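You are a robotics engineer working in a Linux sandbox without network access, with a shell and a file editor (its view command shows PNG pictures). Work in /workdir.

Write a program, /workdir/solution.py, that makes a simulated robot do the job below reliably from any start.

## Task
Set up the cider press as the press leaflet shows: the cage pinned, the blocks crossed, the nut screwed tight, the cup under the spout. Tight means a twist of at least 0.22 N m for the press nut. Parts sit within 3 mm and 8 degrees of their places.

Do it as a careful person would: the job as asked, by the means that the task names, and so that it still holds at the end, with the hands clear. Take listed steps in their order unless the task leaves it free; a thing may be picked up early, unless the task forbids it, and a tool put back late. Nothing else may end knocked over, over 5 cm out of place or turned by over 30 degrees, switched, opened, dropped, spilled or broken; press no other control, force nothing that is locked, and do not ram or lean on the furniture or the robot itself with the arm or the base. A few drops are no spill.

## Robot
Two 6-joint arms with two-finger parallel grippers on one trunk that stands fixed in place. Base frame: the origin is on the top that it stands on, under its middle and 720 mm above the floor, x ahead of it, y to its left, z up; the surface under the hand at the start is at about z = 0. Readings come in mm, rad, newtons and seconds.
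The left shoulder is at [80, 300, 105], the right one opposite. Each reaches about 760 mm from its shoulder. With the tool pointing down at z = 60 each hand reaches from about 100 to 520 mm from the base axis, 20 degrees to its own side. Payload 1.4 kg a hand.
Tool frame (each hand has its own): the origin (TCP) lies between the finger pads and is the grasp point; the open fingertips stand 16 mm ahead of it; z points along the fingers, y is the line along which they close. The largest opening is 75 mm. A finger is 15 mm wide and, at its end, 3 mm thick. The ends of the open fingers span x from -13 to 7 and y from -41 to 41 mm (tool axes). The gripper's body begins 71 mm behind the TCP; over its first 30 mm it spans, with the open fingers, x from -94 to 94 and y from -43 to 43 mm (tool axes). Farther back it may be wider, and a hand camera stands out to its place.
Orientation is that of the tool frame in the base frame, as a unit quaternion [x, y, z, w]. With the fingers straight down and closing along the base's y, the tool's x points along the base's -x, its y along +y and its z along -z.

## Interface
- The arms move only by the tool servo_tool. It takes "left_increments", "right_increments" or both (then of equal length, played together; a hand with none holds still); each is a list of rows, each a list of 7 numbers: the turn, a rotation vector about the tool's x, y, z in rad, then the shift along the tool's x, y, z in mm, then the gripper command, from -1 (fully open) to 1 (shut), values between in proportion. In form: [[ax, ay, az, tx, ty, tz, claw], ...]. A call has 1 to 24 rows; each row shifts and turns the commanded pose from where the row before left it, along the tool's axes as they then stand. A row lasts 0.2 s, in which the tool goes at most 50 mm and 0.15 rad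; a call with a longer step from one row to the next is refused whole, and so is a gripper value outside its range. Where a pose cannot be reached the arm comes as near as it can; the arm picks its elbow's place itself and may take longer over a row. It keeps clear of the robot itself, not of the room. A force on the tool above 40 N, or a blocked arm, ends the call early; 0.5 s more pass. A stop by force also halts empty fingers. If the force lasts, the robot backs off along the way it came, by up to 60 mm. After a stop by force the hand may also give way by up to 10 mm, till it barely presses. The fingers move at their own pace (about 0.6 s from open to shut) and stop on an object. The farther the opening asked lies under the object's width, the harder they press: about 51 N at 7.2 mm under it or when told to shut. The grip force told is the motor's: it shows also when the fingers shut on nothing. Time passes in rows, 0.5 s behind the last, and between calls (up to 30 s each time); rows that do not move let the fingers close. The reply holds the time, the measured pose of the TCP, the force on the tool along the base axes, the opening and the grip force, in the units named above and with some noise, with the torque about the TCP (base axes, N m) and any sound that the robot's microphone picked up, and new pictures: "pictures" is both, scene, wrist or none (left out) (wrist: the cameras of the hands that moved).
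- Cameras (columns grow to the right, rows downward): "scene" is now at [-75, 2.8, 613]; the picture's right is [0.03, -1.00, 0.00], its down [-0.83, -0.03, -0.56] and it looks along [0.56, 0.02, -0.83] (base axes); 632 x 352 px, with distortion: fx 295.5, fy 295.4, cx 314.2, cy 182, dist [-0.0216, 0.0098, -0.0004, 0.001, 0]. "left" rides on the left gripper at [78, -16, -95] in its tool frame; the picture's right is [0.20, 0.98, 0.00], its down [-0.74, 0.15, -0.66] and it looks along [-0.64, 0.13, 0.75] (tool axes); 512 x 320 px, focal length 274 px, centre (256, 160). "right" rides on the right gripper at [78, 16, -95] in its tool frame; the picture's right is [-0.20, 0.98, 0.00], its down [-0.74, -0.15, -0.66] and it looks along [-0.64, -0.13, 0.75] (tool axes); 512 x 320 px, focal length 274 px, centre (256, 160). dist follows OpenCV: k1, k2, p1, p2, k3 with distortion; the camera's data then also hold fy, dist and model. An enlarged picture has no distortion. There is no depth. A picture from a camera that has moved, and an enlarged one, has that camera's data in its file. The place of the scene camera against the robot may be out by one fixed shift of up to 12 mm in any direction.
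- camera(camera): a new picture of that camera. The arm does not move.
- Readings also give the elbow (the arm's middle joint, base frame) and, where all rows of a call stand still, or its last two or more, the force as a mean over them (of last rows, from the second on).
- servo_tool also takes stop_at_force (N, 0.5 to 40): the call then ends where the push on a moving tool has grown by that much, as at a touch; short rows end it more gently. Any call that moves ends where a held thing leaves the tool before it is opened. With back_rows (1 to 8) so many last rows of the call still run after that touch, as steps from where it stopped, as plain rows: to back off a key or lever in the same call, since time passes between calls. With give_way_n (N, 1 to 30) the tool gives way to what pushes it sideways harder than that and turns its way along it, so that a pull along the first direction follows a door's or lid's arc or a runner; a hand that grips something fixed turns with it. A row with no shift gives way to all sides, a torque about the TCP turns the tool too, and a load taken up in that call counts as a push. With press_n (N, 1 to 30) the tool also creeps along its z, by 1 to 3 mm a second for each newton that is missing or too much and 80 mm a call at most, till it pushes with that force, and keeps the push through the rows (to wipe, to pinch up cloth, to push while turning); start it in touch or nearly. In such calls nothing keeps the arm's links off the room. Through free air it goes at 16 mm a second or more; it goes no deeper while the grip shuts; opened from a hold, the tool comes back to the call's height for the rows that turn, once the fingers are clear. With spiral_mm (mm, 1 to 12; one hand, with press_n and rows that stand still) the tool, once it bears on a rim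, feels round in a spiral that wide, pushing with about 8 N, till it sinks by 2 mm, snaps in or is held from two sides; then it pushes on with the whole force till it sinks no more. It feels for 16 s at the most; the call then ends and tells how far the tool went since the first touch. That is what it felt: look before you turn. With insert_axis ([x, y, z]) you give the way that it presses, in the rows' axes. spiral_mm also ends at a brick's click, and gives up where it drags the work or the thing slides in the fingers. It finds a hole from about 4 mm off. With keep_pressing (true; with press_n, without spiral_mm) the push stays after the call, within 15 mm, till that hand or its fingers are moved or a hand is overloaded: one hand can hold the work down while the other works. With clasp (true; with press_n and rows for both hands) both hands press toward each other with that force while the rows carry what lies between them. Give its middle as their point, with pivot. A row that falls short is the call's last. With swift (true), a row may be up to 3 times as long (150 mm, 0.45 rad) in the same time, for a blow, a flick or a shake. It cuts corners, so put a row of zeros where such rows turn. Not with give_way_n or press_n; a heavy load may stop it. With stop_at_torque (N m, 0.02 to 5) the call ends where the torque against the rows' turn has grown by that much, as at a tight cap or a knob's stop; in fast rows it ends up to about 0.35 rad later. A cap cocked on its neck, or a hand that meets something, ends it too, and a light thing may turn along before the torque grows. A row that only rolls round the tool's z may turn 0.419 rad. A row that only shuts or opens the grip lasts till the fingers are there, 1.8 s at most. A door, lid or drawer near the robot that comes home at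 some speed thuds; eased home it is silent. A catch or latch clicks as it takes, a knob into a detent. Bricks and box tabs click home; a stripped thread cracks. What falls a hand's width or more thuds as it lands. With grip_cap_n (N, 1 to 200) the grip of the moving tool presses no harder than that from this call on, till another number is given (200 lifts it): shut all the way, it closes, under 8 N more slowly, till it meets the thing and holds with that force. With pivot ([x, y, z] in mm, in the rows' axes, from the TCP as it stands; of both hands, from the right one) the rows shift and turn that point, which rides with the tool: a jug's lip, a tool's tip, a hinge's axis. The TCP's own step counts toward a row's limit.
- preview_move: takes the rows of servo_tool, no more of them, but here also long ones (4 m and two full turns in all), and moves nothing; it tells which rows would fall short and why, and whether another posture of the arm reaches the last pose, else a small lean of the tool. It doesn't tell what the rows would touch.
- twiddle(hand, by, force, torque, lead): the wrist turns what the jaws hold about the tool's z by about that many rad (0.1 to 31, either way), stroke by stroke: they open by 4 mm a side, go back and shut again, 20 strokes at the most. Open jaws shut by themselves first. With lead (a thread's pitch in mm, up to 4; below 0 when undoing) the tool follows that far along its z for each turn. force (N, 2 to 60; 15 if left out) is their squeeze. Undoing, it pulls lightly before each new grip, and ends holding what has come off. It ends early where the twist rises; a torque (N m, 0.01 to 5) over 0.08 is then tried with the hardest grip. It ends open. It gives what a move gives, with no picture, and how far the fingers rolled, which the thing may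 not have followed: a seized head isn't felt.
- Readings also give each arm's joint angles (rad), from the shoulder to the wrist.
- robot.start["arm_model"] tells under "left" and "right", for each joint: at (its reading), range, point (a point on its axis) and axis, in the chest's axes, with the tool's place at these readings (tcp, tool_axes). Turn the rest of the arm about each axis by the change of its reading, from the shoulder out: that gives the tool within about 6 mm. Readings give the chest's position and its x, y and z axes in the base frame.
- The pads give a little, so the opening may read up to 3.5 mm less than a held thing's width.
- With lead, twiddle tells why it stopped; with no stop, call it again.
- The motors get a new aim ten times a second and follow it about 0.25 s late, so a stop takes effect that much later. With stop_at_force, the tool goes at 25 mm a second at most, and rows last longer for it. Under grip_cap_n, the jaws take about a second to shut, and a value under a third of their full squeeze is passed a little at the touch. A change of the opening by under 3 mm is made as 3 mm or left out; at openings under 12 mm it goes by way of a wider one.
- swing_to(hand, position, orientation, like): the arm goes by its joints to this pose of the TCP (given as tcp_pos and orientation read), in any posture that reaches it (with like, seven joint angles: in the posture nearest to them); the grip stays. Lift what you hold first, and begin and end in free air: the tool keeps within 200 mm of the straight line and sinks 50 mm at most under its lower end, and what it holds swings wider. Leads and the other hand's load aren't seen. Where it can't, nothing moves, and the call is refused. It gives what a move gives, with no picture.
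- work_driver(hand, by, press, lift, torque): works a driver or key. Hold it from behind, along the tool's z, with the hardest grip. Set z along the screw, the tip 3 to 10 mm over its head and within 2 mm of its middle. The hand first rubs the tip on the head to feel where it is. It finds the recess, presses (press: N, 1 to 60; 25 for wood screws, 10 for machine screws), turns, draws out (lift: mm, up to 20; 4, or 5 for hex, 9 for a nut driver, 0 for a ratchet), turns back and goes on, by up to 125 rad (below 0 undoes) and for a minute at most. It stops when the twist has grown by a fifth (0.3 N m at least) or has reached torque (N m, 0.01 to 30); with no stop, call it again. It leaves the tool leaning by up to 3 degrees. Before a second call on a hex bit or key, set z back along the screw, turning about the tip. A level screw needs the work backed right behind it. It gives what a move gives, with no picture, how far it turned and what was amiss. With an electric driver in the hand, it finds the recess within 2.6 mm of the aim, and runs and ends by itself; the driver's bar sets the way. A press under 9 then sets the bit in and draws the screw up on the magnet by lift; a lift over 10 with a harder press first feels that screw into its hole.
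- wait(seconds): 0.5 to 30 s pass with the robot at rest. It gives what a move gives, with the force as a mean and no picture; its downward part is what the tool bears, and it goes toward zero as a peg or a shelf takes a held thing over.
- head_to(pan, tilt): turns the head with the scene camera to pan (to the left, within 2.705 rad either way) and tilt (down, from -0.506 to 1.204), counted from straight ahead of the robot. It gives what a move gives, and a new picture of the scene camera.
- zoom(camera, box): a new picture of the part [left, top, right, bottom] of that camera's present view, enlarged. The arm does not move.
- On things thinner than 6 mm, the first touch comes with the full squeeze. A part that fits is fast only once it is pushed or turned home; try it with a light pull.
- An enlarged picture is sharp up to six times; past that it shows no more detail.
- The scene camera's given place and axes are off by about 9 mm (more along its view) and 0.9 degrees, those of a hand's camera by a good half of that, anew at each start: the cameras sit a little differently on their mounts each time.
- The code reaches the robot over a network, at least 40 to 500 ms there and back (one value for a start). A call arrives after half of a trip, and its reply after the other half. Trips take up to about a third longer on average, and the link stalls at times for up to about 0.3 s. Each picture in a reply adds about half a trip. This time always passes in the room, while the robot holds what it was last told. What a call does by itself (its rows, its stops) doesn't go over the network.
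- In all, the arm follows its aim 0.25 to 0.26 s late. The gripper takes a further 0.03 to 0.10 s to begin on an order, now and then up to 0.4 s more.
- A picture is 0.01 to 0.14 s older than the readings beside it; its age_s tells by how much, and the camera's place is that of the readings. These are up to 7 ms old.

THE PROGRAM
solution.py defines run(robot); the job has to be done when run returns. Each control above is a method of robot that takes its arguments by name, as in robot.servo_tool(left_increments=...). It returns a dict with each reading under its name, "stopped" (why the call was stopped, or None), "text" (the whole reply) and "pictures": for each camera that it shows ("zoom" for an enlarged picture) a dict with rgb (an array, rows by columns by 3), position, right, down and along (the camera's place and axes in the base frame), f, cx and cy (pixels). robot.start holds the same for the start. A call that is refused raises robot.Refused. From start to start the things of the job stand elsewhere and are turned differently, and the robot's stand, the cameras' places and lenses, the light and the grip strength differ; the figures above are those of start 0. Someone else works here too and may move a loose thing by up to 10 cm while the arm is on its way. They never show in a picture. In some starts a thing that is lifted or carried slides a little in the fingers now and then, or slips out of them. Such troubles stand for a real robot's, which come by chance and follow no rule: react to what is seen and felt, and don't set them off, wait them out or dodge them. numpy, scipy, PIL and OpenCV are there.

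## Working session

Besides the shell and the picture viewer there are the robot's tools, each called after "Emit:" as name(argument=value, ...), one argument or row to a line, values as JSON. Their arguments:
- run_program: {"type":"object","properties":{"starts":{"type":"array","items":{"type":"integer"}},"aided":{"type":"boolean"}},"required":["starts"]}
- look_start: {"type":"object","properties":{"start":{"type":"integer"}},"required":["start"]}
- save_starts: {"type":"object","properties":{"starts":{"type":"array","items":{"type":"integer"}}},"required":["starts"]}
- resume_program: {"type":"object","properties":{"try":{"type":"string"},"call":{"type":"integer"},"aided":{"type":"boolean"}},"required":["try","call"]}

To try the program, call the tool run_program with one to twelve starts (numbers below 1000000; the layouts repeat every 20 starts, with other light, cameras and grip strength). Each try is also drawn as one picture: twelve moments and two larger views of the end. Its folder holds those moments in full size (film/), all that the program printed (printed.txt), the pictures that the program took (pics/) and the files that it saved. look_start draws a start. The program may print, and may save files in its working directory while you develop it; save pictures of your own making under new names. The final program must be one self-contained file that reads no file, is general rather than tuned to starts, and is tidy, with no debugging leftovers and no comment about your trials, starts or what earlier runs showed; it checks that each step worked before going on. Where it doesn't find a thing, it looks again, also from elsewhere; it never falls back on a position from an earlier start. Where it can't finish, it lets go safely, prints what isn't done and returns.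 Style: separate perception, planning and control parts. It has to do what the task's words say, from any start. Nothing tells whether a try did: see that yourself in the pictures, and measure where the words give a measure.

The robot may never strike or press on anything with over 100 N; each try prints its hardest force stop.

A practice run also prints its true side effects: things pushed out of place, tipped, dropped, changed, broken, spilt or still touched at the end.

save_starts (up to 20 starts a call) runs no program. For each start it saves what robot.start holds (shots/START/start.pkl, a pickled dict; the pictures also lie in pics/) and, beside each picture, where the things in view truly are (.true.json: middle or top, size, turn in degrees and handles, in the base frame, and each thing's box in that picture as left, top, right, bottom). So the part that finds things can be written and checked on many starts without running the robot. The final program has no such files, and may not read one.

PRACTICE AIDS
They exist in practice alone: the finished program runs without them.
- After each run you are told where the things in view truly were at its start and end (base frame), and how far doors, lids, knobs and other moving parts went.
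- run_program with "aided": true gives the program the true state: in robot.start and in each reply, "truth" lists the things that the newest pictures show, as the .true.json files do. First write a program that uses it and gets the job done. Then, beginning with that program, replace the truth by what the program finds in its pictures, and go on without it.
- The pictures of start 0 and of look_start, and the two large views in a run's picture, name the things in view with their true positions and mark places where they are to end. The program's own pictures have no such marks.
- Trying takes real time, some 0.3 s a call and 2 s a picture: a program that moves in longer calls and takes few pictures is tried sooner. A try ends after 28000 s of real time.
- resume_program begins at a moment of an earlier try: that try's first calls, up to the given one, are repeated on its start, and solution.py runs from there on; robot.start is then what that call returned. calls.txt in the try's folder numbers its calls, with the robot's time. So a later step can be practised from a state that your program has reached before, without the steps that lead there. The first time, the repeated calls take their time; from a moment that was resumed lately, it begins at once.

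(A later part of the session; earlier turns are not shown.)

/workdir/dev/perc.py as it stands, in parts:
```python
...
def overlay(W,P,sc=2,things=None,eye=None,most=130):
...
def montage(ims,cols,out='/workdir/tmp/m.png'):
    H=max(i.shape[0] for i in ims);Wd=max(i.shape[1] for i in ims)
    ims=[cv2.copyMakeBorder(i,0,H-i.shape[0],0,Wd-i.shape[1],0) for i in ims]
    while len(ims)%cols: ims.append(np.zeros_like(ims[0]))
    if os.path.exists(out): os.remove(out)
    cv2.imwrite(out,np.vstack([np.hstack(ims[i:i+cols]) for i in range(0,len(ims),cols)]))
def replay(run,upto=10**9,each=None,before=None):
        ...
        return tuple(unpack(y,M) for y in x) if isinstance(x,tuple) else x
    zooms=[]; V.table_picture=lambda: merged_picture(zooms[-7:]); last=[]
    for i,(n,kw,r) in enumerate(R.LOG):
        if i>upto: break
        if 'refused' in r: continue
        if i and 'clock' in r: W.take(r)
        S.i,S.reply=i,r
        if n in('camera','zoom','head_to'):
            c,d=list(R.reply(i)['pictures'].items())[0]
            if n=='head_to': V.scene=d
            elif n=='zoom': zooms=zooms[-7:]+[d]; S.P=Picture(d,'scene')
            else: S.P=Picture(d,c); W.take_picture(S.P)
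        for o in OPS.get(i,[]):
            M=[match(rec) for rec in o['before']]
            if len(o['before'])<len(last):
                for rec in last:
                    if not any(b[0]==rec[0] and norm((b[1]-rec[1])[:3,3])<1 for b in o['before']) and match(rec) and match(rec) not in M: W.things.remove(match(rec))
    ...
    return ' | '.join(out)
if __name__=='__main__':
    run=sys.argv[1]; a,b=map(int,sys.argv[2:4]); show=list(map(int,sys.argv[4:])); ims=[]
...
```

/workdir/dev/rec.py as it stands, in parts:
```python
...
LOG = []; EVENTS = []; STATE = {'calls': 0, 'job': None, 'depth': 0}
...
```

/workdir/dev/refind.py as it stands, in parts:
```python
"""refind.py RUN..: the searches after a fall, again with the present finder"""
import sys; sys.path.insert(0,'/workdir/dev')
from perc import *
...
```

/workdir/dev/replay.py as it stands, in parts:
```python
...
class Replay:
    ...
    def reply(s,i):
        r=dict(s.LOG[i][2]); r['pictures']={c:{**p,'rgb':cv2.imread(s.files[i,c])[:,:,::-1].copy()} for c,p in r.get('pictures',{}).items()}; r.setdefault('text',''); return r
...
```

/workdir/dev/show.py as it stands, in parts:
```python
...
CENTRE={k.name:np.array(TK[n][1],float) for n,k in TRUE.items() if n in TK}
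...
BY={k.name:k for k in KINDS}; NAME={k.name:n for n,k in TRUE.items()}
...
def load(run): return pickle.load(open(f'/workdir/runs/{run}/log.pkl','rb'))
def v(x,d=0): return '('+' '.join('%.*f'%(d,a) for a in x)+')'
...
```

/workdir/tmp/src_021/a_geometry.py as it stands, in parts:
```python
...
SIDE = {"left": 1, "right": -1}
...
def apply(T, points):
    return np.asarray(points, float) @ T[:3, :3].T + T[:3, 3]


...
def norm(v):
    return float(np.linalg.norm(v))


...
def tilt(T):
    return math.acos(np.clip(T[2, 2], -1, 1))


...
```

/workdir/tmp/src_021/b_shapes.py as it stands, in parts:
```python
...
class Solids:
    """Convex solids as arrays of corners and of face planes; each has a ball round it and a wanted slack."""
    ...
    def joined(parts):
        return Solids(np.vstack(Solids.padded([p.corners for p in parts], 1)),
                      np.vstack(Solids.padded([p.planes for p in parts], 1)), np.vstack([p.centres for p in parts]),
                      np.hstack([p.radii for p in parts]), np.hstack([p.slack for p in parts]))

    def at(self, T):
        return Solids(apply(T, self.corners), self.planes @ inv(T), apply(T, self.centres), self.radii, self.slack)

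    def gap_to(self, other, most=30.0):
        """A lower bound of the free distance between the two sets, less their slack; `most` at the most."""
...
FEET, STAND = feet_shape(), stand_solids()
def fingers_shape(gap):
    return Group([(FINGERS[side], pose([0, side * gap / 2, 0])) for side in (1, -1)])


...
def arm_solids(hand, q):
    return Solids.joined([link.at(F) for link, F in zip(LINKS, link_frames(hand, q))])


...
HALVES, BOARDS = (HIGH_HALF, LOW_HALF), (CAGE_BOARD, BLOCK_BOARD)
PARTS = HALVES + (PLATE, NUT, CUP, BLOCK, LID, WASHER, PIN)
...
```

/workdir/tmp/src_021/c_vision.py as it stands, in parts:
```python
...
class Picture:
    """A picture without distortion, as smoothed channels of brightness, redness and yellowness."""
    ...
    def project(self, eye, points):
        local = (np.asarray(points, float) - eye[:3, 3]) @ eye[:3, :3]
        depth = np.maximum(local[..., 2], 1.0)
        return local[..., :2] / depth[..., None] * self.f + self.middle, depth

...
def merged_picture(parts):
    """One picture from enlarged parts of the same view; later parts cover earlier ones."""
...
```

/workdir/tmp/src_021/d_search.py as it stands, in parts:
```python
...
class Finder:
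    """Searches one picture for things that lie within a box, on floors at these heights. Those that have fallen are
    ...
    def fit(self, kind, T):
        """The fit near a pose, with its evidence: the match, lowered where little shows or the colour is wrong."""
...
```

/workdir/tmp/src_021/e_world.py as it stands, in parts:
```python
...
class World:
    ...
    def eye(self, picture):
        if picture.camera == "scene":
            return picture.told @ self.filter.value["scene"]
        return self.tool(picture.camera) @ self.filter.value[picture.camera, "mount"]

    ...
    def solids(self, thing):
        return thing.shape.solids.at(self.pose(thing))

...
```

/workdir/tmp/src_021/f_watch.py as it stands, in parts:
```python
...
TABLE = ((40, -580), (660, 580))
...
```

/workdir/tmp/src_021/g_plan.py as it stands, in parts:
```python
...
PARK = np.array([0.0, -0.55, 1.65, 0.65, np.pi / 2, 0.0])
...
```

View /workdir/tmp/m.png

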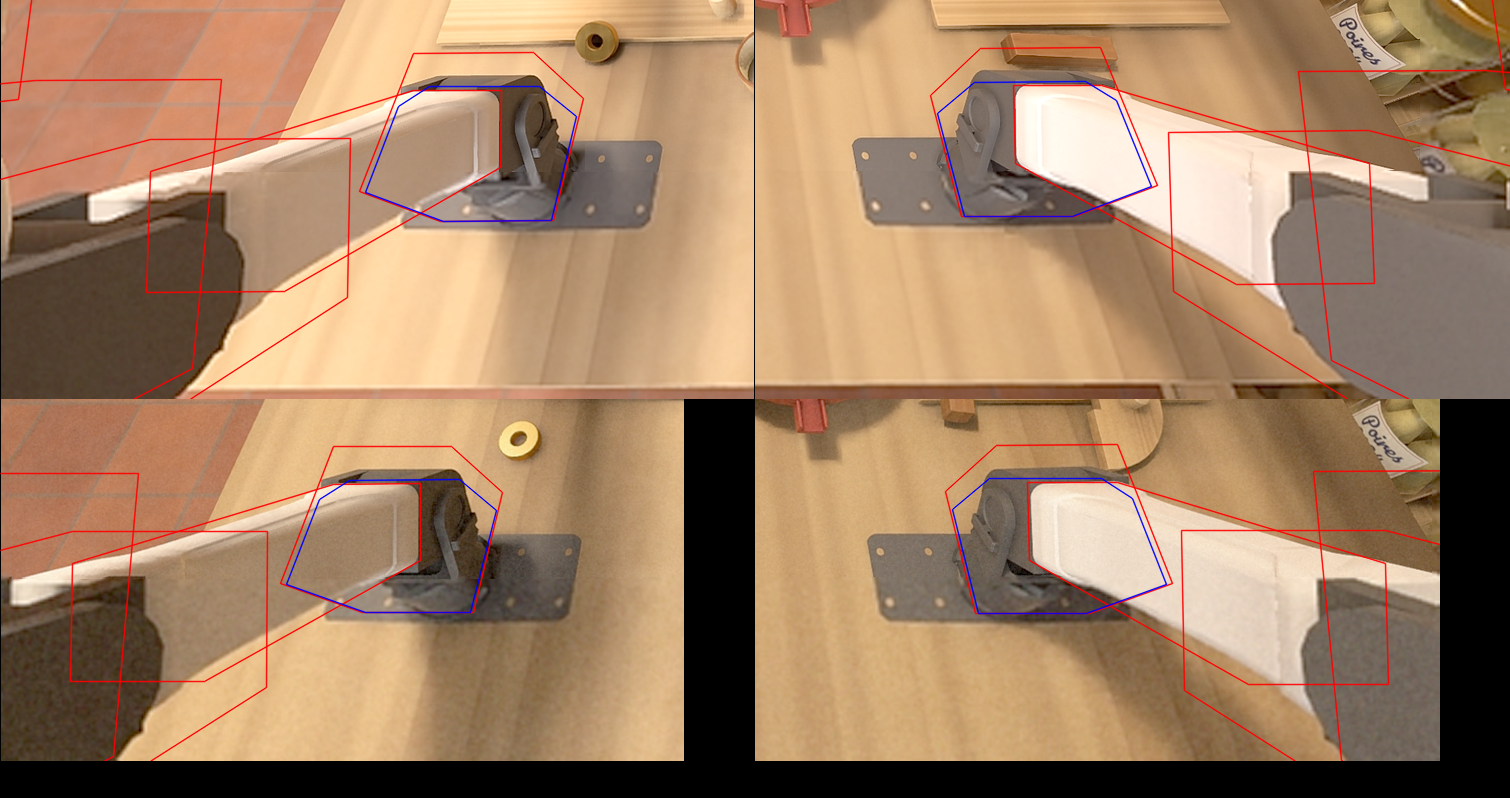

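```bash
cd /workdir/dev; export OMP_NUM_THREADS=1 OPENBLAS_NUM_THREADS=1; cat > finds.py <<'EOF'
"""finds.py PART N: features of every logged find, true or false -> tmp/finds{PART}.pkl"""
import sys,glob; sys.path.insert(0,'/workdir/dev')
from perc import *
runs=sorted(os.path.basename(r) for p in ('013','014','015','020','021') for r in glob.glob(f'/workdir/runs/{p}_*'))[int(sys.argv[1])::int(sys.argv[2])]
rows=[]
for run in runs:
    try: R=Replay(run)
    except Exception as x: print(run,x); continue
    for e in R.EV:
        if e.get('op') not in('survey','search'): continue
        new=[r for r in e['after'] if BY[r[0]] in PARTS and not any(b[0]==r[0] and norm(apply(b[1],CENTRE[b[0]])-apply(r[1],CENTRE[r[0]]))<14 for b in e['before'])]
        if not new: continue
        i=e['call']; cam,d=list(R.reply(i)['pictures'].items())[0]; cam='scene' if cam=='zoom' else cam
        P=merged_picture([R.reply(k)['pictures']['zoom'] for k in range(i-6,i+1)]) if e['op']=='survey' else Picture(d,cam)
        truth=[t for k in range(max(i-8,0),min(i+12,len(R.LOG))) for t in R.LOG[k][2].get('truth',[])]
        for r in new:
            kind=BY[r[0]]; T=r[1]; c=apply(T,CENTRE[r[0]])
            names=[NAME[k.name] for k in (HALVES if kind in HALVES else (kind,))]
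            off=min([norm(np.array(t['centre'])-c) for t in truth if t['name'] in names],default=999)
            rest=[(BY[o[0]],o[1]) for o in e['after'] if o is not r]
            bl=[(k.shape.solids.at(X),-0.3) for k,X in rest if k not in BOARDS]+[(STAND,-0.3)]
            bl+=[(arm_solids(h,PARK),3) for h in SIDE] if cam=='scene' else [(fingers_shape(75).solids.at(e['tools'][cam]),1.5)]
            f=Finder(P,e['eye'],np.array(TABLE),bl).fit(kind,T)
            rows.append(dict(run=run,call=i,kind=r[0],cam=cam[0] if e['op']=='search' else 'S',T=T,c=c,off=off,ev=f.evidence,match=f.match,seen=f.seen,n=len(f.samples),rest=[(k.name,X) for k,X in rest],dist=norm(e['eye'][:3,3]-c),first=i<30,
                 hit=getattr(f,'hit',None),index=f.samples.index,weight=f.samples.weight,eye=e['eye']))
pickle.dump(rows,open(f'/workdir/tmp/finds{sys.argv[1]}.pkl','wb')); print(len(rows))
EOF
(python3 finds.py 0 2 & python3 finds.py 1 2; wait); cat > finds2.py <<'EOF'
import sys; sys.path.insert(0,'/workdir/dev')
from perc import *
rows=[r for k in (0,1) for r in pickle.load(open(f'/workdir/tmp/finds{k}.pkl','rb'))]
for r in rows:
    kind=BY[r['kind']]; S=kind.shape.solids.at(r['T'])
    oth=[BY[k].shape.solids.at(X) for k,X in r['rest'] if BY[k] not in BOARDS]; bd=[BY[k].shape.solids.at(X) for k,X in r['rest'] if BY[k] in BOARDS]
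    r['gap']=S.gap_to(Solids.joined(oth+[STAND])); r['bgap']=S.gap_to(Solids.joined(bd)) if bd else 30; r['tilt']=np.degrees(tilt(r['T']))
def fmt(r): return '%s %d %s %s %s off%.0f ev%.2f m%.2f seen%.2f d%.0f gap%.0f bgap%.0f t%.0f'%(r['run'].replace('_start','/'),r['call'],r['kind'][:5],r['cam'],v(r['c']),r['off'],r['ev'],r['match'],r['seen'],r['dist'],r['gap'],r['bgap'],r['tilt'])
if __name__=='__main__':
    real=[r for r in rows if r['off']<25]; ghost=[r for r in rows if r['off']>=25]; print(len(real),len(ghost))
    for r in ghost: print('G',fmt(r))
    for r in real:
        if r['ev']<0.56 or r['gap']<-3: print('r',fmt(r))
EOF
python3 finds2.py
```

```text
420
440
822 38
G 014/41 12 block S (414 466 20) off813 ev0.37 m0.70 seen0.39 d901 gap-16 bgap-3 t6
G 015/56 12 block S (202 298 23) off560 ev0.50 m0.59 seen1.00 d706 gap30 bgap-5 t24
G 020/82 42 cup l (589 517 32) off507 ev0.62 m0.70 seen1.00 d524 gap30 bgap30 t22
G 020/98 384 block s (198 -398 12) off123 ev0.80 m0.87 seen1.00 d776 gap30 bgap6 t0
G 021/85 648 block l (575 535 17) off726 ev0.39 m0.68 seen1.00 d389 gap30 bgap30 t23
G 021/85 694 block r (363 -53 21) off149 ev-0.54 m0.00 seen0.00 d430 gap-9 bgap30 t12
G 021/85 767 block l (558 474 19) off663 ev0.62 m0.71 seen0.70 d344 gap30 bgap30 t28
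G 021/85 829 block r (361 -53 20) off149 ev-0.55 m0.00 seen0.00 d423 gap-10 bgap30 t12
G 021/88 23 block r (396 -442 11) off99 ev0.43 m0.47 seen0.90 d309 gap-11 bgap-11 t0
G 021/88 526 block r (391 -109 20) off149 ev0.44 m0.70 seen0.25 d391 gap-22 bgap30 t10
G 021/88 529 block l (564 521 19) off708 ev0.63 m0.72 seen1.00 d371 gap30 bgap30 t26
G 021/88 564 block r (434 -348 26) off239 ev0.37 m0.56 seen0.29 d308 gap-20 bgap-8 t10
G 021/88 566 block r (465 -432 10) off299 ev0.72 m0.77 seen0.57 d332 gap-9 bgap-12 t3
G 013/56 12 block S (211 335 10) off596 ev0.54 m0.63 seen1.00 d729 gap30 bgap-17 t26
G 013/59 257 lid S (211 -488 27) off25 ev0.69 m0.69 seen1.00 d840 gap13 bgap1 t0
G 014/45 47 pin l (457 369 44) off256 ev0.52 m0.65 seen0.42 d381 gap30 bgap-1 t1
G 014/47 26 block l (219 330 18) off635 ev0.53 m0.63 seen0.45 d303 gap26 bgap-4 t1
G 014/56 12 block S (211 335 10) off596 ev0.54 m0.63 seen1.00 d729 gap30 bgap-17 t26
G 014/56 26 block l (81 331 16) off616 ev-0.58 m0.00 seen0.00 d343 gap-35 bgap30 t18
G 014/56 481 block l (5 615 15) off755 ev0.25 m0.37 seen1.00 d473 gap30 bgap30 t0
G 014/56 491 block S (194 421 13) off518 ev0.55 m0.65 seen1.00 d774 gap30 bgap-13 t26
G 014/56 509 block r (253 -656 15) off286 ev-0.50 m0.00 seen0.00 d407 gap30 bgap30 t1
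G 014/68 627 washe S (424 -496 16) off723 ev0.25 m0.41 seen0.53 d908 gap-14 bgap-2 t12
G 014/68 640 washe r (62 -381 19) off849 ev0.60 m0.68 seen1.00 d354 gap-4 bgap30 t53
G 014/68 673 washe S (423 -497 16) off801 ev0.55 m0.78 seen0.30 d908 gap-14 bgap-2 t11
G 014/68 714 washe S (424 -496 17) off746 ev0.30 m0.49 seen0.57 d908 gap-15 bgap-2 t13
G 014/68 736 washe S (424 -496 16) off774 ev0.28 m0.44 seen0.59 d908 gap-15 bgap-2 t12
G 015/2 107 pin S (237 8 44) off41 ev0.53 m0.53 seen1.00 d650 gap30 bgap30 t9
G 020/84 42 cup l (611 546 16) off566 ev0.63 m0.69 seen0.72 d422 gap30 bgap30 t21
G 020/99 591 nut r (438 -140 14) off327 ev0.42 m0.59 seen0.33 d448 gap23 bgap30 t12
G 020/99 638 nut r (414 -124 17) off347 ev0.47 m0.72 seen0.35 d422 gap7 bgap30 t92
G 020/99 689 nut r (392 -113 20) off362 ev0.51 m0.77 seen0.34 d397 gap-8 bgap30 t29
G 020/99 737 nut r (415 -122 18) off348 ev0.46 m0.67 seen0.42 d421 gap4 bgap30 t93
G 020/99 776 nut r (413 -124 19) off347 ev0.44 m0.69 seen0.20 d420 gap-1 bgap30 t1
G 020/99 827 nut r (429 -133 14) off335 ev0.46 m0.65 seen0.27 d438 gap17 bgap30 t0
G 021/83 36 cup l (607 470 30) off374 ev0.66 m0.72 seen1.00 d490 gap30 bgap30 t22
G 021/83 176 cup l (645 501 15) off413 ev0.59 m0.68 seen0.64 d431 gap30 bgap30 t9
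G 021/83 808 cup l (640 488 18) off400 ev0.56 m0.66 seen0.64 d424 gap30 bgap30 t8
r 014/41 12 low-e S (319 434 52) off9 ev0.69 m0.74 seen0.98 d813 gap-16 bgap-0 t14
r 014/41 37 low-e s (324 444 49) off6 ev0.74 m0.76 seen0.98 d823 gap-10 bgap-2 t8
r 020/82 12 cup S (533 13 17) off4 ev0.51 m0.52 seen1.00 d858 gap30 bgap30 t0
r 020/82 526 cup S (532 13 17) off3 ev0.51 m0.51 seen1.00 d857 gap30 bgap30 t0
r 014/45 12 cup S (563 100 18) off13 ev0.56 m0.56 seen1.00 d875 gap30 bgap30 t1
r 015/3 80 cup s (320 58 26) off1 ev0.54 m0.63 seen1.00 d706 gap30 bgap30 t85
r 015/43 12 cup S (514 110 18) off1 ev0.56 m0.56 seen1.00 d842 gap30 bgap16 t0
r 020/84 12 cup S (497 -10 17) off4 ev0.54 m0.55 seen1.00 d823 gap30 bgap30 t1
r 020/84 115 cup S (495 -9 18) off2 ev0.55 m0.55 seen1.00 d820 gap30 bgap30 t0
r 020/97 267 lid S (102 -483 16) off2 ev0.50 m0.77 seen0.21 d787 gap30 bgap30 t0
r 021/83 12 cup S (516 109 18) off3 ev0.55 m0.57 seen1.00 d838 gap30 bgap18 t1
r 021/83 145 cup S (516 109 16) off4 ev0.55 m0.55 seen1.00 d839 gap30 bgap20 t1
r 021/83 797 cup S (516 109 17) off3 ev0.53 m0.55 seen1.00 d838 gap30 bgap19 t1
r 021/83 824 cup S (514 109 18) off2 ev0.53 m0.53 seen1.00 d836 gap30 bgap18 t0
r 021/95 12 lid S (289 -484 25) off2 ev0.53 m0.53 seen1.00 d861 gap30 bgap-1 t0
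```

```bash
cd /workdir/dev; export OMP_NUM_THREADS=1 OPENBLAS_NUM_THREADS=1; cat > /tmp/v.py <<'EOF'
import sys; sys.path.insert(0,'/workdir/dev')
from perc import *
ims=[]
for run in ('021_start85','021_start91','020_start80','021_start96'):
    R=Replay(run); i=[e['call'] for e in R.EV if e.get('op')=='survey'][0]
    P=merged_picture([R.reply(k)['pictures']['zoom'] for k in range(i-6,i+1)])
    e=[e for e in R.EV if 'op' in e and e['call']<=i][-1]; eye=e['eye']; im=overlay(None,P,1,most=0)
    poly=np.array([[40,612,0],[459,612,0],[648,402,0],[648,-402,0],[459,-612,0],[40,-612,0.]])
    cv2.polylines(im,[P.project(eye,poly)[0].astype('i4')],False,(0,0,255),2,cv2.LINE_AA)
    cv2.polylines(im,[P.project(eye,np.array([[40,-650,0],[700,-650,0.]]))[0].astype('i4')],False,(255,0,0),2,cv2.LINE_AA)
    ims.append(cv2.resize(im,(800,444),interpolation=cv2.INTER_AREA))
montage(ims,2)
EOF
python3 /tmp/v.py
```

```text
(no output)
```

View /workdir/tmp/m.png

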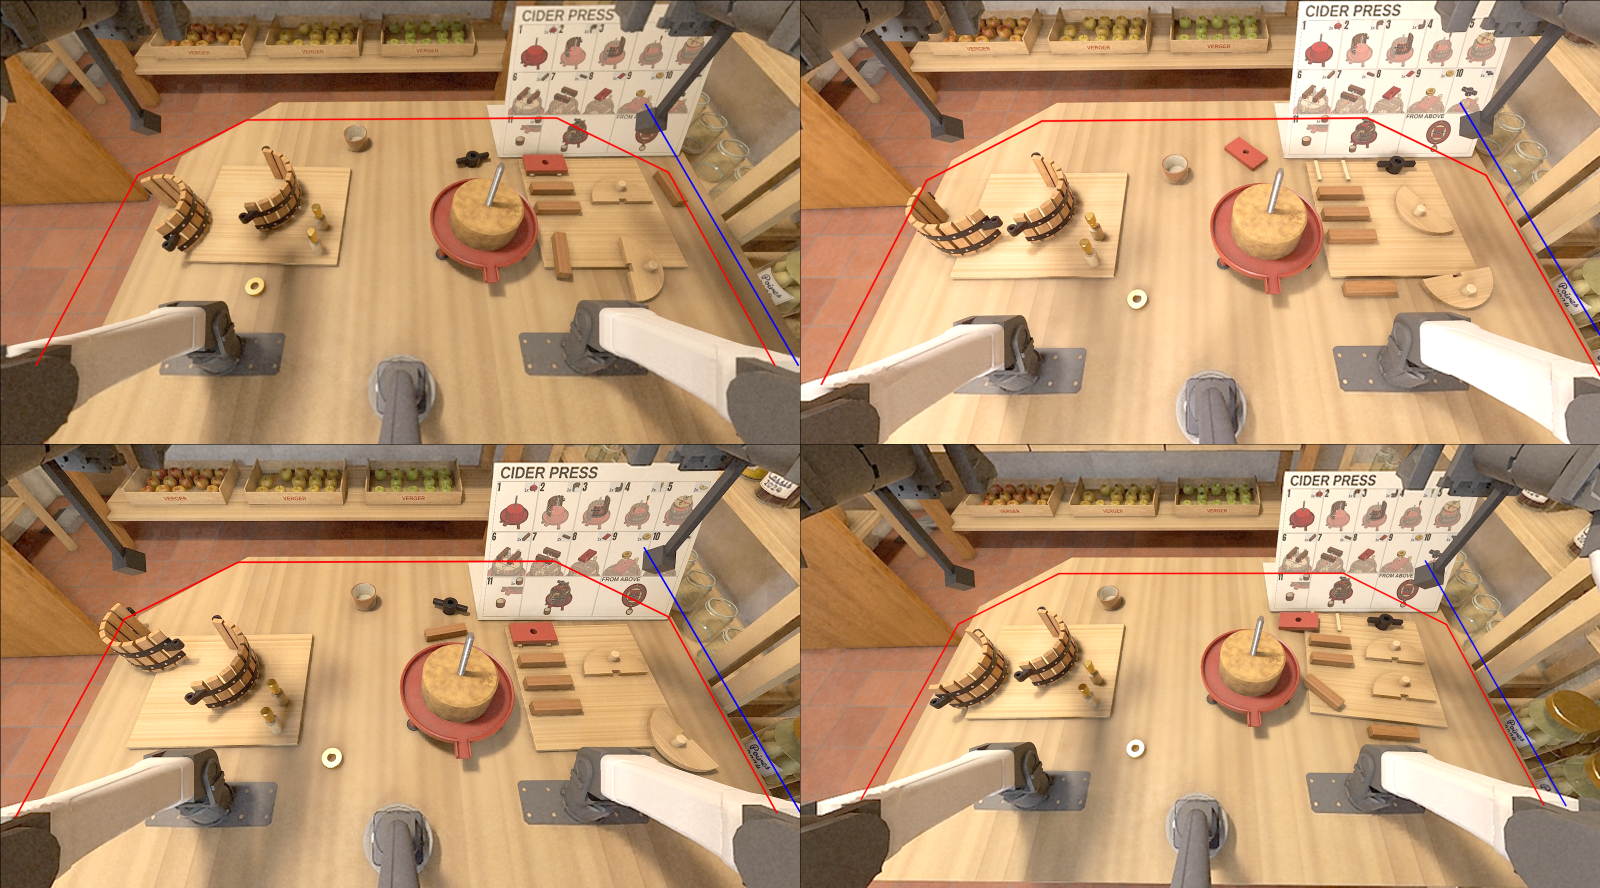

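```bash
cd /workdir/dev; export OMP_NUM_THREADS=1 OPENBLAS_NUM_THREADS=1; cat > /tmp/v.py <<'EOF'
import sys; sys.path.insert(0,'/workdir/dev')
from perc import *
R=Replay('021_start88'); i=511
P=merged_picture([R.reply(k)['pictures']['zoom'] for k in range(i-6,i+1)])
e=[e for e in R.EV if 'op' in e and e['call']<=i][-1]; eye=e['eye']
for px in ((728,302),(504,424),(315,826),(1100,299),(1632,428),(1905,850),(400,1103),(1700,1101)):
    q=np.array(px)*P.width/2012; d=eye[:3,:3]@np.r_[(q-P.middle)/P.f,1]; print(px,(eye[:3,3]-d*eye[2,3]/d[2]).round())
EOF
python3 /tmp/v.py; grep -n "ROOM\b\|TABLE\|SPOTS" ../src/*.py | grep -v "_ROOM" | cut -c1-170; sed -n 1,165p ../src/e_world.py
```

```text
(728, 302) [716. 329.   0.]
(504, 424) [518. 528.   0.]
(315, 826) [ 97. 528.   0.]
(1100, 299) [ 718. -115.    0.]
(1632, 428) [ 503. -654.    0.]
(1905, 850) [  72. -668.    0.]
(400, 1103) [-80. 391.   0.]
(1700, 1101) [ -83. -440.    0.]
../src/f_watch.py:7:TABLE = ((40, -580), (660, 580))
../src/f_watch.py:8:SPOTS = np.array([[x, y, 15.0] for x in range(100, 600, 40) for y in range(-540, 541, 40)])
../src/f_watch.py:18:        self.unseen, self.fallen = SPOTS, set()
../src/f_watch.py:211:        self.unseen = SPOTS
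../src/f_watch.py:212:        self.search(picture, TABLE)
../src/f_watch.py:223:        box, leaflets = np.clip(box, *TABLE), [world.solids(thing) for thing in world.of_kind(LEAFLET)]
../src/g_plan.py:30:ROOM = room_solids()
../src/g_plan.py:262:        parts = [ROOM] + ([arm_solids(other, PARK)] if parked else [world.robot_solids([other])])


# ======================================================================================
# Perception: one estimate of the cameras, the arms' errors and the things
# ======================================================================================

class Filter:
    """A Kalman filter over named poses and vectors. A pose's error is a twist in its own axes.
    A linear function of the errors is a list of terms (name, matrix)."""

    def __init__(self):
        self.value, self.slot, self.cov = {}, {}, np.zeros((0, 0))

    def add(self, key, value, cov):
        if key not in self.slot:
            self.slot[key] = slice(len(self.cov), len(self.cov) + len(cov))
            self.cov = np.pad(self.cov, (0, len(cov)))
        self.value[key] = value
        self.fade(key, 0.0, cov)

    def fade(self, key, keep, cov):
        """Keeps a share of an error and adds an independent one."""
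        slot = self.slot[key]
        self.cov[slot] *= keep
        self.cov[:, slot] *= keep
        self.cov[slot, slot] += cov

    def matrix(self, terms):
        H = np.zeros((len(terms[0][1]), len(self.cov)))
        for key, block in terms:
            H[:, self.slot[key]] += block
        return H

    def shake(self, terms, cov):
        """Adds one error that several values share; the terms tell what it does to each."""
        G = self.matrix([(key, block.T) for key, block in terms])
        self.cov += G.T @ cov @ G

    def spread(self, terms):
        H = self.matrix(terms)
        return H @ self.cov @ H.T

    def redefine(self, key, value, terms):
        A = np.eye(len(self.cov))
        A[self.slot[key]] = self.matrix(terms)
        self.value[key], self.cov = value, A @ self.cov @ A.T

    def update(self, terms, information, drive):
        """Takes in a measurement of the terms; `drive` is its information times its value."""
        H = self.matrix(terms)
        shared = self.cov @ H.T
        gain = shared @ np.linalg.inv(np.eye(len(H)) + information @ H @ shared)
        step, cov = gain @ drive, self.cov - gain @ information @ shared.T
        self.cov = (cov + cov.T) / 2
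        for key, value in self.value.items():
            change = step[self.slot[key]]
            self.value[key] = moved(value, change) if value.ndim == 2 else value + change


class Thing:
    def __init__(self, kind):
        self.kind, self.shape, self.hand = kind, kind.shape, None
        self.lost, self.fallen = False, False  # not where it was believed to be; slipped out of the fingers
        self.fitted, self.turns = kind is PRESS, 0.0  # a part of the press; how far it has been screwed on
        self.seated = False  # its height and level are known from what it lies on
        self.share, self.shown = 0.0, False  # how much of it the last picture could show, and whether it did
        self.misses = 0  # pictures in a row that lacked it
        self.evidence, self.doubted = 1.0, False  # how well it showed when found; a better find may take its place


def read_pose(readings, hand):
    return pose(readings[hand + "_tcp_pos"], Rotation.from_quat(readings[hand + "_orientation"]).as_matrix())


def error_basis(q):
    """How offsets, gain errors and sag turn into errors of the joint angles."""
    sag = np.zeros((6, 3))
    sag[1, 0], sag[2, 1], sag[3, 2] = math.sin(q[1]), math.sin(q[1] + q[2]), math.sin(q[1] + q[2] + q[3])
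    return np.hstack([np.eye(6), np.diag(q - [0, 0.4, 1.4, 1, np.pi / 2, 0]), sag])


class World:
    """Where everything truly is, as far as the readings and the pictures tell."""

    PLAY, JOINT_ERRORS = variances(0.6, 0.003), np.diag([0.012] * 3 + [0.048] * 3 + [0.01] * 6 + [0.012] * 3) ** 2

    def __init__(self, start):
        self.filter, self.things, self.told_mount, self.told_shift = Filter(), [], {}, {hand: [] for hand in SIDE}
        self.read, self.q, self.gap, self.head = {}, {}, {}, np.array(start["pictures"]["scene"]["position"])
        self.filter.add("scene", np.eye(4), variances(11.0, 0.012))
        for hand in SIDE:
            turn = read_pose(start, hand)[:3, :3].T @ Picture(start["pictures"][hand], hand).told[:3, :3]
            self.told_mount[hand] = pose(CAMERA_AT * [1, SIDE[hand], 1], turn)
            self.filter.add((hand, "mount"), self.told_mount[hand], variances([3.5, 3.5, 5], 0.007))
            self.filter.add((hand, "joints"), np.zeros(15), self.JOINT_ERRORS)
            self.filter.add((hand, "foot"), np.eye(4), variances(20.0, 0.012))
            self.filter.add((hand, "play"), np.zeros(6), self.PLAY)
        self.take(start)
        for hand in SIDE:  # where an arm starts, its tool's place is read about right
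            self.filter.update(self.place_terms(hand, self.q[hand]), np.eye(3) / 3 ** 2, np.zeros(3))

    def take(self, readings):
        for hand in SIDE:
            self.gap[hand] = readings[hand + "_finger_gap"]
            self.arm_at(hand, read_pose(readings, hand), np.delete(readings[hand + "_joint angles"], 2))

    def take_picture(self, picture):
        """A hand's picture tells where that arm has come to rest, but for a fixed shift against its readings."""
        hand = picture.camera
        T = picture.told @ inv(self.told_mount[hand])
        self.told_shift[hand].append((T - self.read[hand])[:3, 3])
        self.arm_at(hand, shifted(T, -np.median(self.told_shift[hand], axis=0)), self.q[hand])

    def arm_at(self, hand, T, q):
        way = twist_between(self.read.get(hand, T), T)
        way = norm(way[:3]) + 150 * norm(way[3:])
        keep = math.exp(-way / 150) * (0.97 if way > 1 else 1)
        self.filter.value[hand, "play"] *= keep
        self.filter.fade((hand, "play"), keep, (1 - keep ** 2) * self.PLAY)
        exact = inverse(hand, T)
        self.read[hand], self.q[hand] = T, q if exact is None or abs(exact - q).max() > 0.1 else exact

    # ---- the arms

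    def joint_error(self, hand, q):
        return error_basis(q) @ self.filter.value[hand, "joints"]

    def frames(self, hand, q):
        """The frames of the joints and the tool at these readings, with the arm's lasting errors."""
        return [self.filter.value[hand, "foot"] @ F for F in link_frames(hand, q + self.joint_error(hand, q))]

    def tool(self, hand):
        return moved(self.frames(hand, self.q[hand])[-1], self.filter.value[hand, "play"])

    def joints(self, hand):
        return inverse(hand, self.frames(hand, self.q[hand])[-1], stretch=True)

    def joints_to_read(self, hand, T):
        """The joint angles that the arm reads when its tool is truly at a pose."""
        q = inverse(hand, inv(self.filter.value[hand, "foot"]) @ T, stretch=True)
        return q - self.joint_error(hand, q - self.joint_error(hand, q))

    def pose_to_read(self, hand, T):
        return forward(hand, self.joints_to_read(hand, moved(T, -self.filter.value[hand, "play"])))

    def tool_terms(self, hand, q=None):
        """The tool's twist about the base origin, now or at other readings."""
        q = self.q[hand] if q is None else q
        frames = self.frames(hand, q)
        return [((hand, "joints"), joint_twists(hand, frames) @ error_basis(q)), ((hand, "play"), adjoint(frames[-1])),
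                ((hand, "foot"), adjoint(self.filter.value[hand, "foot"]))]

    def place_terms(self, hand, q):
        return [(key, adjoint(inv(self.frames(hand, q)[-1]))[:3] @ J) for key, J in self.tool_terms(hand, q)]

    def doubt(self, hand, T=None):
        """The standard error of the tool's place, now or at another pose."""
        q = self.q[hand] if T is None else self.joints_to_read(hand, T)
        return math.sqrt(np.linalg.eigvalsh(self.filter.spread(self.place_terms(hand, q)))[2])

    def distrust(self, hand):
        """Takes in that an arm may not be where it is believed to be."""
        self.filter.fade((hand, "joints"), 1.0, 0.15 * self.JOINT_ERRORS)

    def robot_solids(self, hands=SIDE):
```

```bash
cd /workdir; wc -l src/*.py; cat src/f_watch.py
```

```text
   185 src/a_geometry.py
   448 src/b_shapes.py
   254 src/c_vision.py
   193 src/d_search.py
   288 src/e_world.py
   258 src/f_watch.py
   597 src/g_plan.py
   160 src/h_control.py
   307 src/i_skills.py
   313 src/j_job.py
  3003 total


# ======================================================================================
# Perception: taking pictures, following known things and finding missing ones
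# ======================================================================================

TABLE = ((40, -580), (660, 580))
SPOTS = np.array([[x, y, 15.0] for x in range(100, 600, 40) for y in range(-540, 541, 40)])
MODEL_ERROR = {LEAFLET: 3.0, CAGE_BOARD: 1.2, BLOCK_BOARD: 2.5, CUP: 0.4}
GOOD_MATCH = 0.42
LIKELY_FIND, FAIR_FIND, GOOD_FIND, SURE_FIND = 0.48, 0.56, 0.64, 0.7


class Watcher:
    def __init__(self, robot, world):
        self.robot, self.world = robot, world
        self.scene = robot.start["pictures"]["scene"]
        self.unseen, self.fallen = SPOTS, set()

    # ---- pictures

    def aim_head(self):
        self.scene = self.robot.head_to(pan=0.0, tilt=1.0)["pictures"]["scene"]

    def zoom(self, middle, half_width):
        height, width = self.scene["rgb"].shape[:2]
        half = np.array([1, height / width]) * min(half_width, width / 2)
        middle = np.clip(middle, half, [width, height] - half)
        return self.robot.zoom(camera="scene", box=[float(v) for v in (*(middle - half), *(middle + half))])["pictures"]["zoom"]

    def scene_picture(self, point, radius):
        """An enlarged view of a ball round a point."""
        view = Picture(self.scene, "scene")
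        middle, depth = view.project(self.world.eye(view), point)
        return Picture(self.zoom(middle, max(1.8 * radius * view.f / depth, view.width / 12)), "scene")

    def table_picture(self):
        height, width = self.scene["rgb"].shape[:2]
        middle, f = np.array([width, height]) / 2, self.scene["f"]
        spots = [(u * wide, v) for v, wide in ((-0.3, 0.85), (0.13, 1)) for u in (-0.68, 0.68, 0)]
        return merged_picture([self.zoom(middle, width / 2)] + [self.zoom(middle + f * np.array(s), 0.44 * f) for s in spots])

    def hand_picture(self, hand):
        picture = Picture(self.robot.camera(camera=hand)["pictures"][hand], hand)
        self.world.take_picture(picture)
        return picture

    def robot_blockers(self, picture):
        world, own = self.world, picture.camera
        if own == "scene":
            return [(world.robot_solids(), 2 + max(world.doubt(hand) for hand in SIDE) / 2)]
        return [(fingers_shape(world.gap[own]).solids.at(world.tool(own)), 1.5),
                (world.robot_solids([hand for hand in SIDE if hand != own]), 6)]

    # ---- following known things

    def calibrate(self, picture):
        """The fingers in a hand's own picture tell how the camera sits on the hand."""
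        world, hand = self.world, picture.camera
        eye, tool = world.eye(picture), world.tool(hand)
        terms = [((hand, "mount"), -adjoint(inv(tool) @ eye))]
        fit = Fit(fingers_shape(world.gap[hand]), tool, picture, eye, world.filter.spread(terms) + variances(0.3, 0.002))
        if fit.match > GOOD_MATCH:
            world.measure(terms, fit, picture, 0.3)

    def anchor(self, picture):
        """The arms' feet in the head's picture tell how that camera stands to the arms."""
        world, eye = self.world, self.world.eye(picture)
        terms = [(key, -J) for key, J in world.eye_terms(picture)]
        fit = Fit(FEET, np.eye(4), picture, eye, world.filter.spread(terms), self.robot_blockers(picture))
        if fit.match > GOOD_MATCH:
            world.measure(terms, fit, picture, 0.6)

    def observe(self, picture, focus=(), most=5):
        """Corrects the estimate by a picture. Returns the things that it clearly shows; marks those that it lacks."""
        world, robot = self.world, self.robot_blockers(picture)
        eye, size = world.eye(picture), {}
        for thing in (thing for thing in world.things if not thing.lost):
            pixels, depth = picture.project(eye, apply(world.pose(thing), thing.shape.skin[::5]))
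            inside = pixels[picture.holds(pixels) & (depth > 20)]
            if len(inside) > 2 and thing.kind is not LEAFLET:
                size[thing] = np.ptp(inside, axis=0).sum() / (4 if thing.kind in BOARDS else 1)
        others = sorted((thing for thing in size if thing not in focus and size[thing] > 45), key=lambda t: -size[t])
        chosen = others[:max(most - len(focus), 2)] + [thing for thing in focus if thing in size]
        self.register(picture, [thing for thing in size if not thing.hand], robot)
        for thing in sorted(chosen, key=lambda t: (t in focus and not t.fitted, -size[t])):
            thing.shown = self.follow(thing, picture, robot + self.neighbours(thing, size), thing in focus)
        return [thing for thing in chosen if thing.shown]

    def neighbours(self, thing, things):
        return [(Solids.joined([self.world.solids(t) for t in things if t is not thing and not t.lost] + [STAND]), -0.3)]

    def register(self, picture, things, blockers):
        """Where the eye's place is still in doubt, all things in view are first matched as one."""
        world, eye = self.world, self.world.eye(picture)
        if not things:
            return
        anchor = min(things, key=lambda thing: norm(world.centre(thing) - apply(eye, [0, 0, 200])))
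        T, terms = world.pose(anchor), world.seen_terms(anchor, picture)
        cov = world.filter.spread(terms)
        if np.trace(about(-anchor.shape.centre, cov)[:3, :3]) > 7 ** 2:
            group = Group([(thing.shape, inv(T) @ world.pose(thing)) for thing in things])
            fit = Fit(group, T, picture, eye, cov, blockers)
            if fit.match > 0.25:
                world.measure(terms, fit, picture, 1.5)

    def leeways(self, thing, picture):
        """How far off a part may be sought, as (shift, turn). A held one is not where other things' edges would mislead."""
        if not thing.hand:
            return [(4, None)]
        hemmed = self.world.solids(thing).gap_to(self.neighbours(thing, self.world.things)[0][0], 8) < 6
        return [] if hemmed or (picture.camera == "scene" and thing.shown) else [(3, 0.12), (8, 0.3)]

    def follow(self, thing, picture, blockers, closely):
        """Fits one thing; one that is watched closely is also sought a little way off. Tells whether it shows."""
        world = self.world
        if thing.kind in PARTS:
            world.loosen(thing, 0.15)
        T, eye, terms = world.pose(thing), world.eye(picture), world.seen_terms(thing, picture)
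        cov = world.filter.spread(terms) + world.slack(thing, 0.5)
        fit = Fit(thing.shape, T, picture, eye, cov, blockers)
        samples = fit.samples
        if len(samples) < 16:
            return False
        share = len(samples) / samples.in_view * samples.framed
        for wider in self.leeways(thing, picture) if closely and thing.kind in PARTS and share > 0.2 else ():
            if fit.match < 0.62:
                again = Fit(thing.shape, T, picture, eye, cov + world.slack(thing, *wider), blockers)
                if again.match > max(fit.match + 0.1 + 0.05 * thing.fitted, 0.5):
                    thing.seated = False
                    world.loosen(thing, *wider)
                    fit = again
        if thing.kind.colour and not (thing.hand or thing.fitted or thing.kind.colour(*fit.samples.tint(picture))):
            fit.match *= 0.65
        thing.share = share
        if share > 0.3 and fit.match < 0.25:
            thing.misses += 1
            if thing.kind in PARTS and not (thing.hand or thing.turns):
                thing.lost |= share > 0.4 and (fit.match < 0.15 or not thing.fitted)
        if fit.match < GOOD_MATCH - 0.08 * (thing.kind not in PARTS) or (not closely and len(samples) < 30 and share < 0.6):
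            return False
        world.measure(terms, fit, picture, MODEL_ERROR.get(thing.kind, 0.25))
        thing.misses = 0
        if closely and share > 0.65:
            self.count_staves(thing, picture, blockers)
        return True

    def count_staves(self, thing, picture, blockers):
        """A cage half looks much the same when it is turned by a stave; its eyes tell which is right."""
        if thing.kind in HALVES and picture.camera == "scene":
            world, T, eye = self.world, self.world.pose(thing), self.world.eye(picture)
            fits = [Fit(thing.shape, T @ pose(R=rz(n * np.pi / 9)), picture, eye, world.slack(thing, 1.5), blockers, shifts=False)
                    for n in (0, 1, -1)]
            scores = [fit.match + 0.2 * mark_shows(thing.kind, fit.pose, picture, eye, blockers) for fit in fits]
            if max(scores) > scores[0] + 0.05:
                world.turn_frame(thing, inv(T) @ fits[np.argmax(scores)].pose)
                world.loosen(thing, 1.5)

    def look(self, hand, focus=()):
        return self.observe(self.hand_picture(hand), focus)

    def zoom_on(self, point, radius, focus=()):
        return self.observe(self.scene_picture(point, radius), focus)

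    def sees(self, hand, thing):
        """Tells whether a hand's camera shows a thing where it is believed to be. If the arm's place is well known,
        the head's camera may stand in."""
        return thing in self.look(hand, [thing]) or (
            self.world.doubt(hand) < 2.5 and thing in self.zoom_on(self.world.centre(thing), thing.shape.radius + 25, [thing]))

    def inspect(self, hand, thing, landmarks=()):
        """Looks at a thing from two sides, with a hand and with the head. Tells whether either shows it."""
        focus = [*landmarks, thing]
        return thing in self.look(hand, focus) + self.zoom_on(self.world.centre(thing), thing.shape.radius + 25, focus)

    def find_turn(self, thing, pictures):
        """Finds how a thing with two folds has been turned about its axis. A picture counts by how much of it it shows."""
        world, T, cov = self.world, self.world.pose(thing), variances([1.5, 1.5, 2], [0.02, 0.02, 0.12])
        fits, votes = [], []
        for picture in pictures:
            blockers = self.robot_blockers(picture) + self.neighbours(thing, world.things)
            fits.append([Fit(thing.shape, T @ pose(R=rz(a)), picture, world.eye(picture), cov, blockers, shifts=False)
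                         for a in np.arange(16) * np.pi / 16])
            scores, shares = np.array([(fit.score, fit.seen * fit.samples.framed) for fit in fits[-1]]).T
            votes.append((scores - np.average(scores, weights=shares + 1e-6)) * shares)
        angle = np.sum(votes, axis=0).argmax()
        best = fits[np.argmax(votes, axis=0)[angle]][angle]
        if best.match > GOOD_MATCH and best.seen * best.samples.framed > 0.3:
            world.turn_frame(thing, pose(R=rz(heading(inv(T) @ best.pose))))
            world.loosen(thing, 0.2, [0, 0, 0.06])

    # ---- finding missing things

    def missing(self):
        return [kind for kind in KINDS if sum(not thing.doubted for thing in self.world.of_kind(kind)) < kind.count]

    def survey(self):
        """Checks all known things in a picture of the whole table and searches it for the others."""
        world, picture = self.world, self.table_picture()
        if not world.things:
            self.anchor(picture)
        world.things = [thing for thing in world.things if thing.fitted or not thing.lost]
        for thing in world.things:
            thing.lost, thing.share = False, 0.0
        shown = self.observe(picture, world.things)
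        gone = [thing for thing in world.of_kind(*PARTS) if thing.lost or (thing.share > 0.4 and not thing.fitted)]
        gone += [press for press in world.of_kind(PRESS) if press.misses > 2]
        gone = [thing for thing in gone if not (thing in shown or thing.hand)]
        self.fallen |= {thing.kind for thing in gone if thing.fitted}
        world.things = [thing for thing in world.things if thing not in gone]
        self.unseen = SPOTS
        self.search(picture, TABLE)

    def search_fall(self, point):
        """Looks round a place over which something has fallen; by the press it may lie on top of other things."""
        by_press = any(norm((self.world.pose(press)[:3, 3] - point)[:2]) < 170 for press in self.world.of_kind(PRESS))
        self.search(self.scene_picture(point * [1, 1, 0] + 50 * UP, 140), (point[:2] - 150, point[:2] + 150),
                    (0, 50, 110, 155) if by_press else (0,))

    def search(self, picture, box, floors=(0,)):
        world, eye, robot = self.world, self.world.eye(picture), self.robot_blockers(picture)
        known = [STAND] + [world.solids(thing) for thing in world.of_kind(PRESS, *PARTS)]
        box, leaflets = np.clip(box, *TABLE), [world.solids(thing) for thing in world.of_kind(LEAFLET)]
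        finder = Finder(picture, eye, box, robot + [(solids, -0.3) for solids in known], floors, leaflets)
        found = []
        for kinds, least, tilted in ((KINDS[:-2], GOOD_FIND, False), (KINDS, LIKELY_FIND, True)):
            for kind in kinds:
                while kind in self.missing() and (thing := self.find(finder, kind, least, tilted)):
                    found.append(thing)
        for thing in sorted(found, key=lambda t: t.kind in PARTS):
            if len(floors) == 1 or all(norm((world.centre(thing) - world.pose(p)[:3, 3])[:2]) > 110 for p in world.of_kind(PRESS)):
                world.rest(thing)
        spots = self.unseen
        covered = ~picture.holds(picture.project(eye, spots)[0], 25) | ((spots[:, :2] < box[0]) | (spots[:, :2] > box[1])).any(1)
        for solids, margin in finder.blockers:
            covered |= solids.hide(spots, eye[:3, 3], margin + 10)
        taken = Solids.joined([STAND] + [world.solids(thing) for thing in world.of_kind(PRESS, LEAFLET)]).top_under(spots) > 0
        self.unseen = spots[covered & ~taken]

    def find(self, finder, kind, least, tilted):
        """Adds one more thing of a kind if the picture has one; if all are there, in place of a doubted one."""
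        world, picture, known = self.world, finder.picture, self.world.of_kind(kind)
        fit = finder.best(kind, [world.centre(thing) for thing in known], tilted or kind in self.fallen, kind in self.fallen)
        rival = min(known, key=lambda thing: (not thing.doubted, thing.evidence)) if len(known) == kind.count else None
        if fit.evidence < least or (rival and fit.evidence < max(rival.evidence + 0.05, FAIR_FIND)):
            return None
        if rival:
            world.things.remove(rival)
        if kind in HALVES and not world.of_kind(*HALVES):
            kind = max(HALVES, key=lambda half: finder.mark(half, fit.pose))
        thing = world.add(kind, world.eye(picture) @ inv(finder.eye) @ fit.pose)
        thing.evidence, thing.doubted = fit.evidence, kind in PARTS and fit.evidence < FAIR_FIND
        fit.drive = fit.drive - fit.information @ fit.twist
        world.measure(world.seen_terms(thing, picture), fit, picture, MODEL_ERROR.get(kind, 0.25))
        self.count_staves(thing, picture, finder.blockers)
        if kind not in BOARDS:
            finder.explain(kind.shape.solids.at(finder.eye @ inv(world.eye(picture)) @ world.pose(thing)))
        return thing
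```

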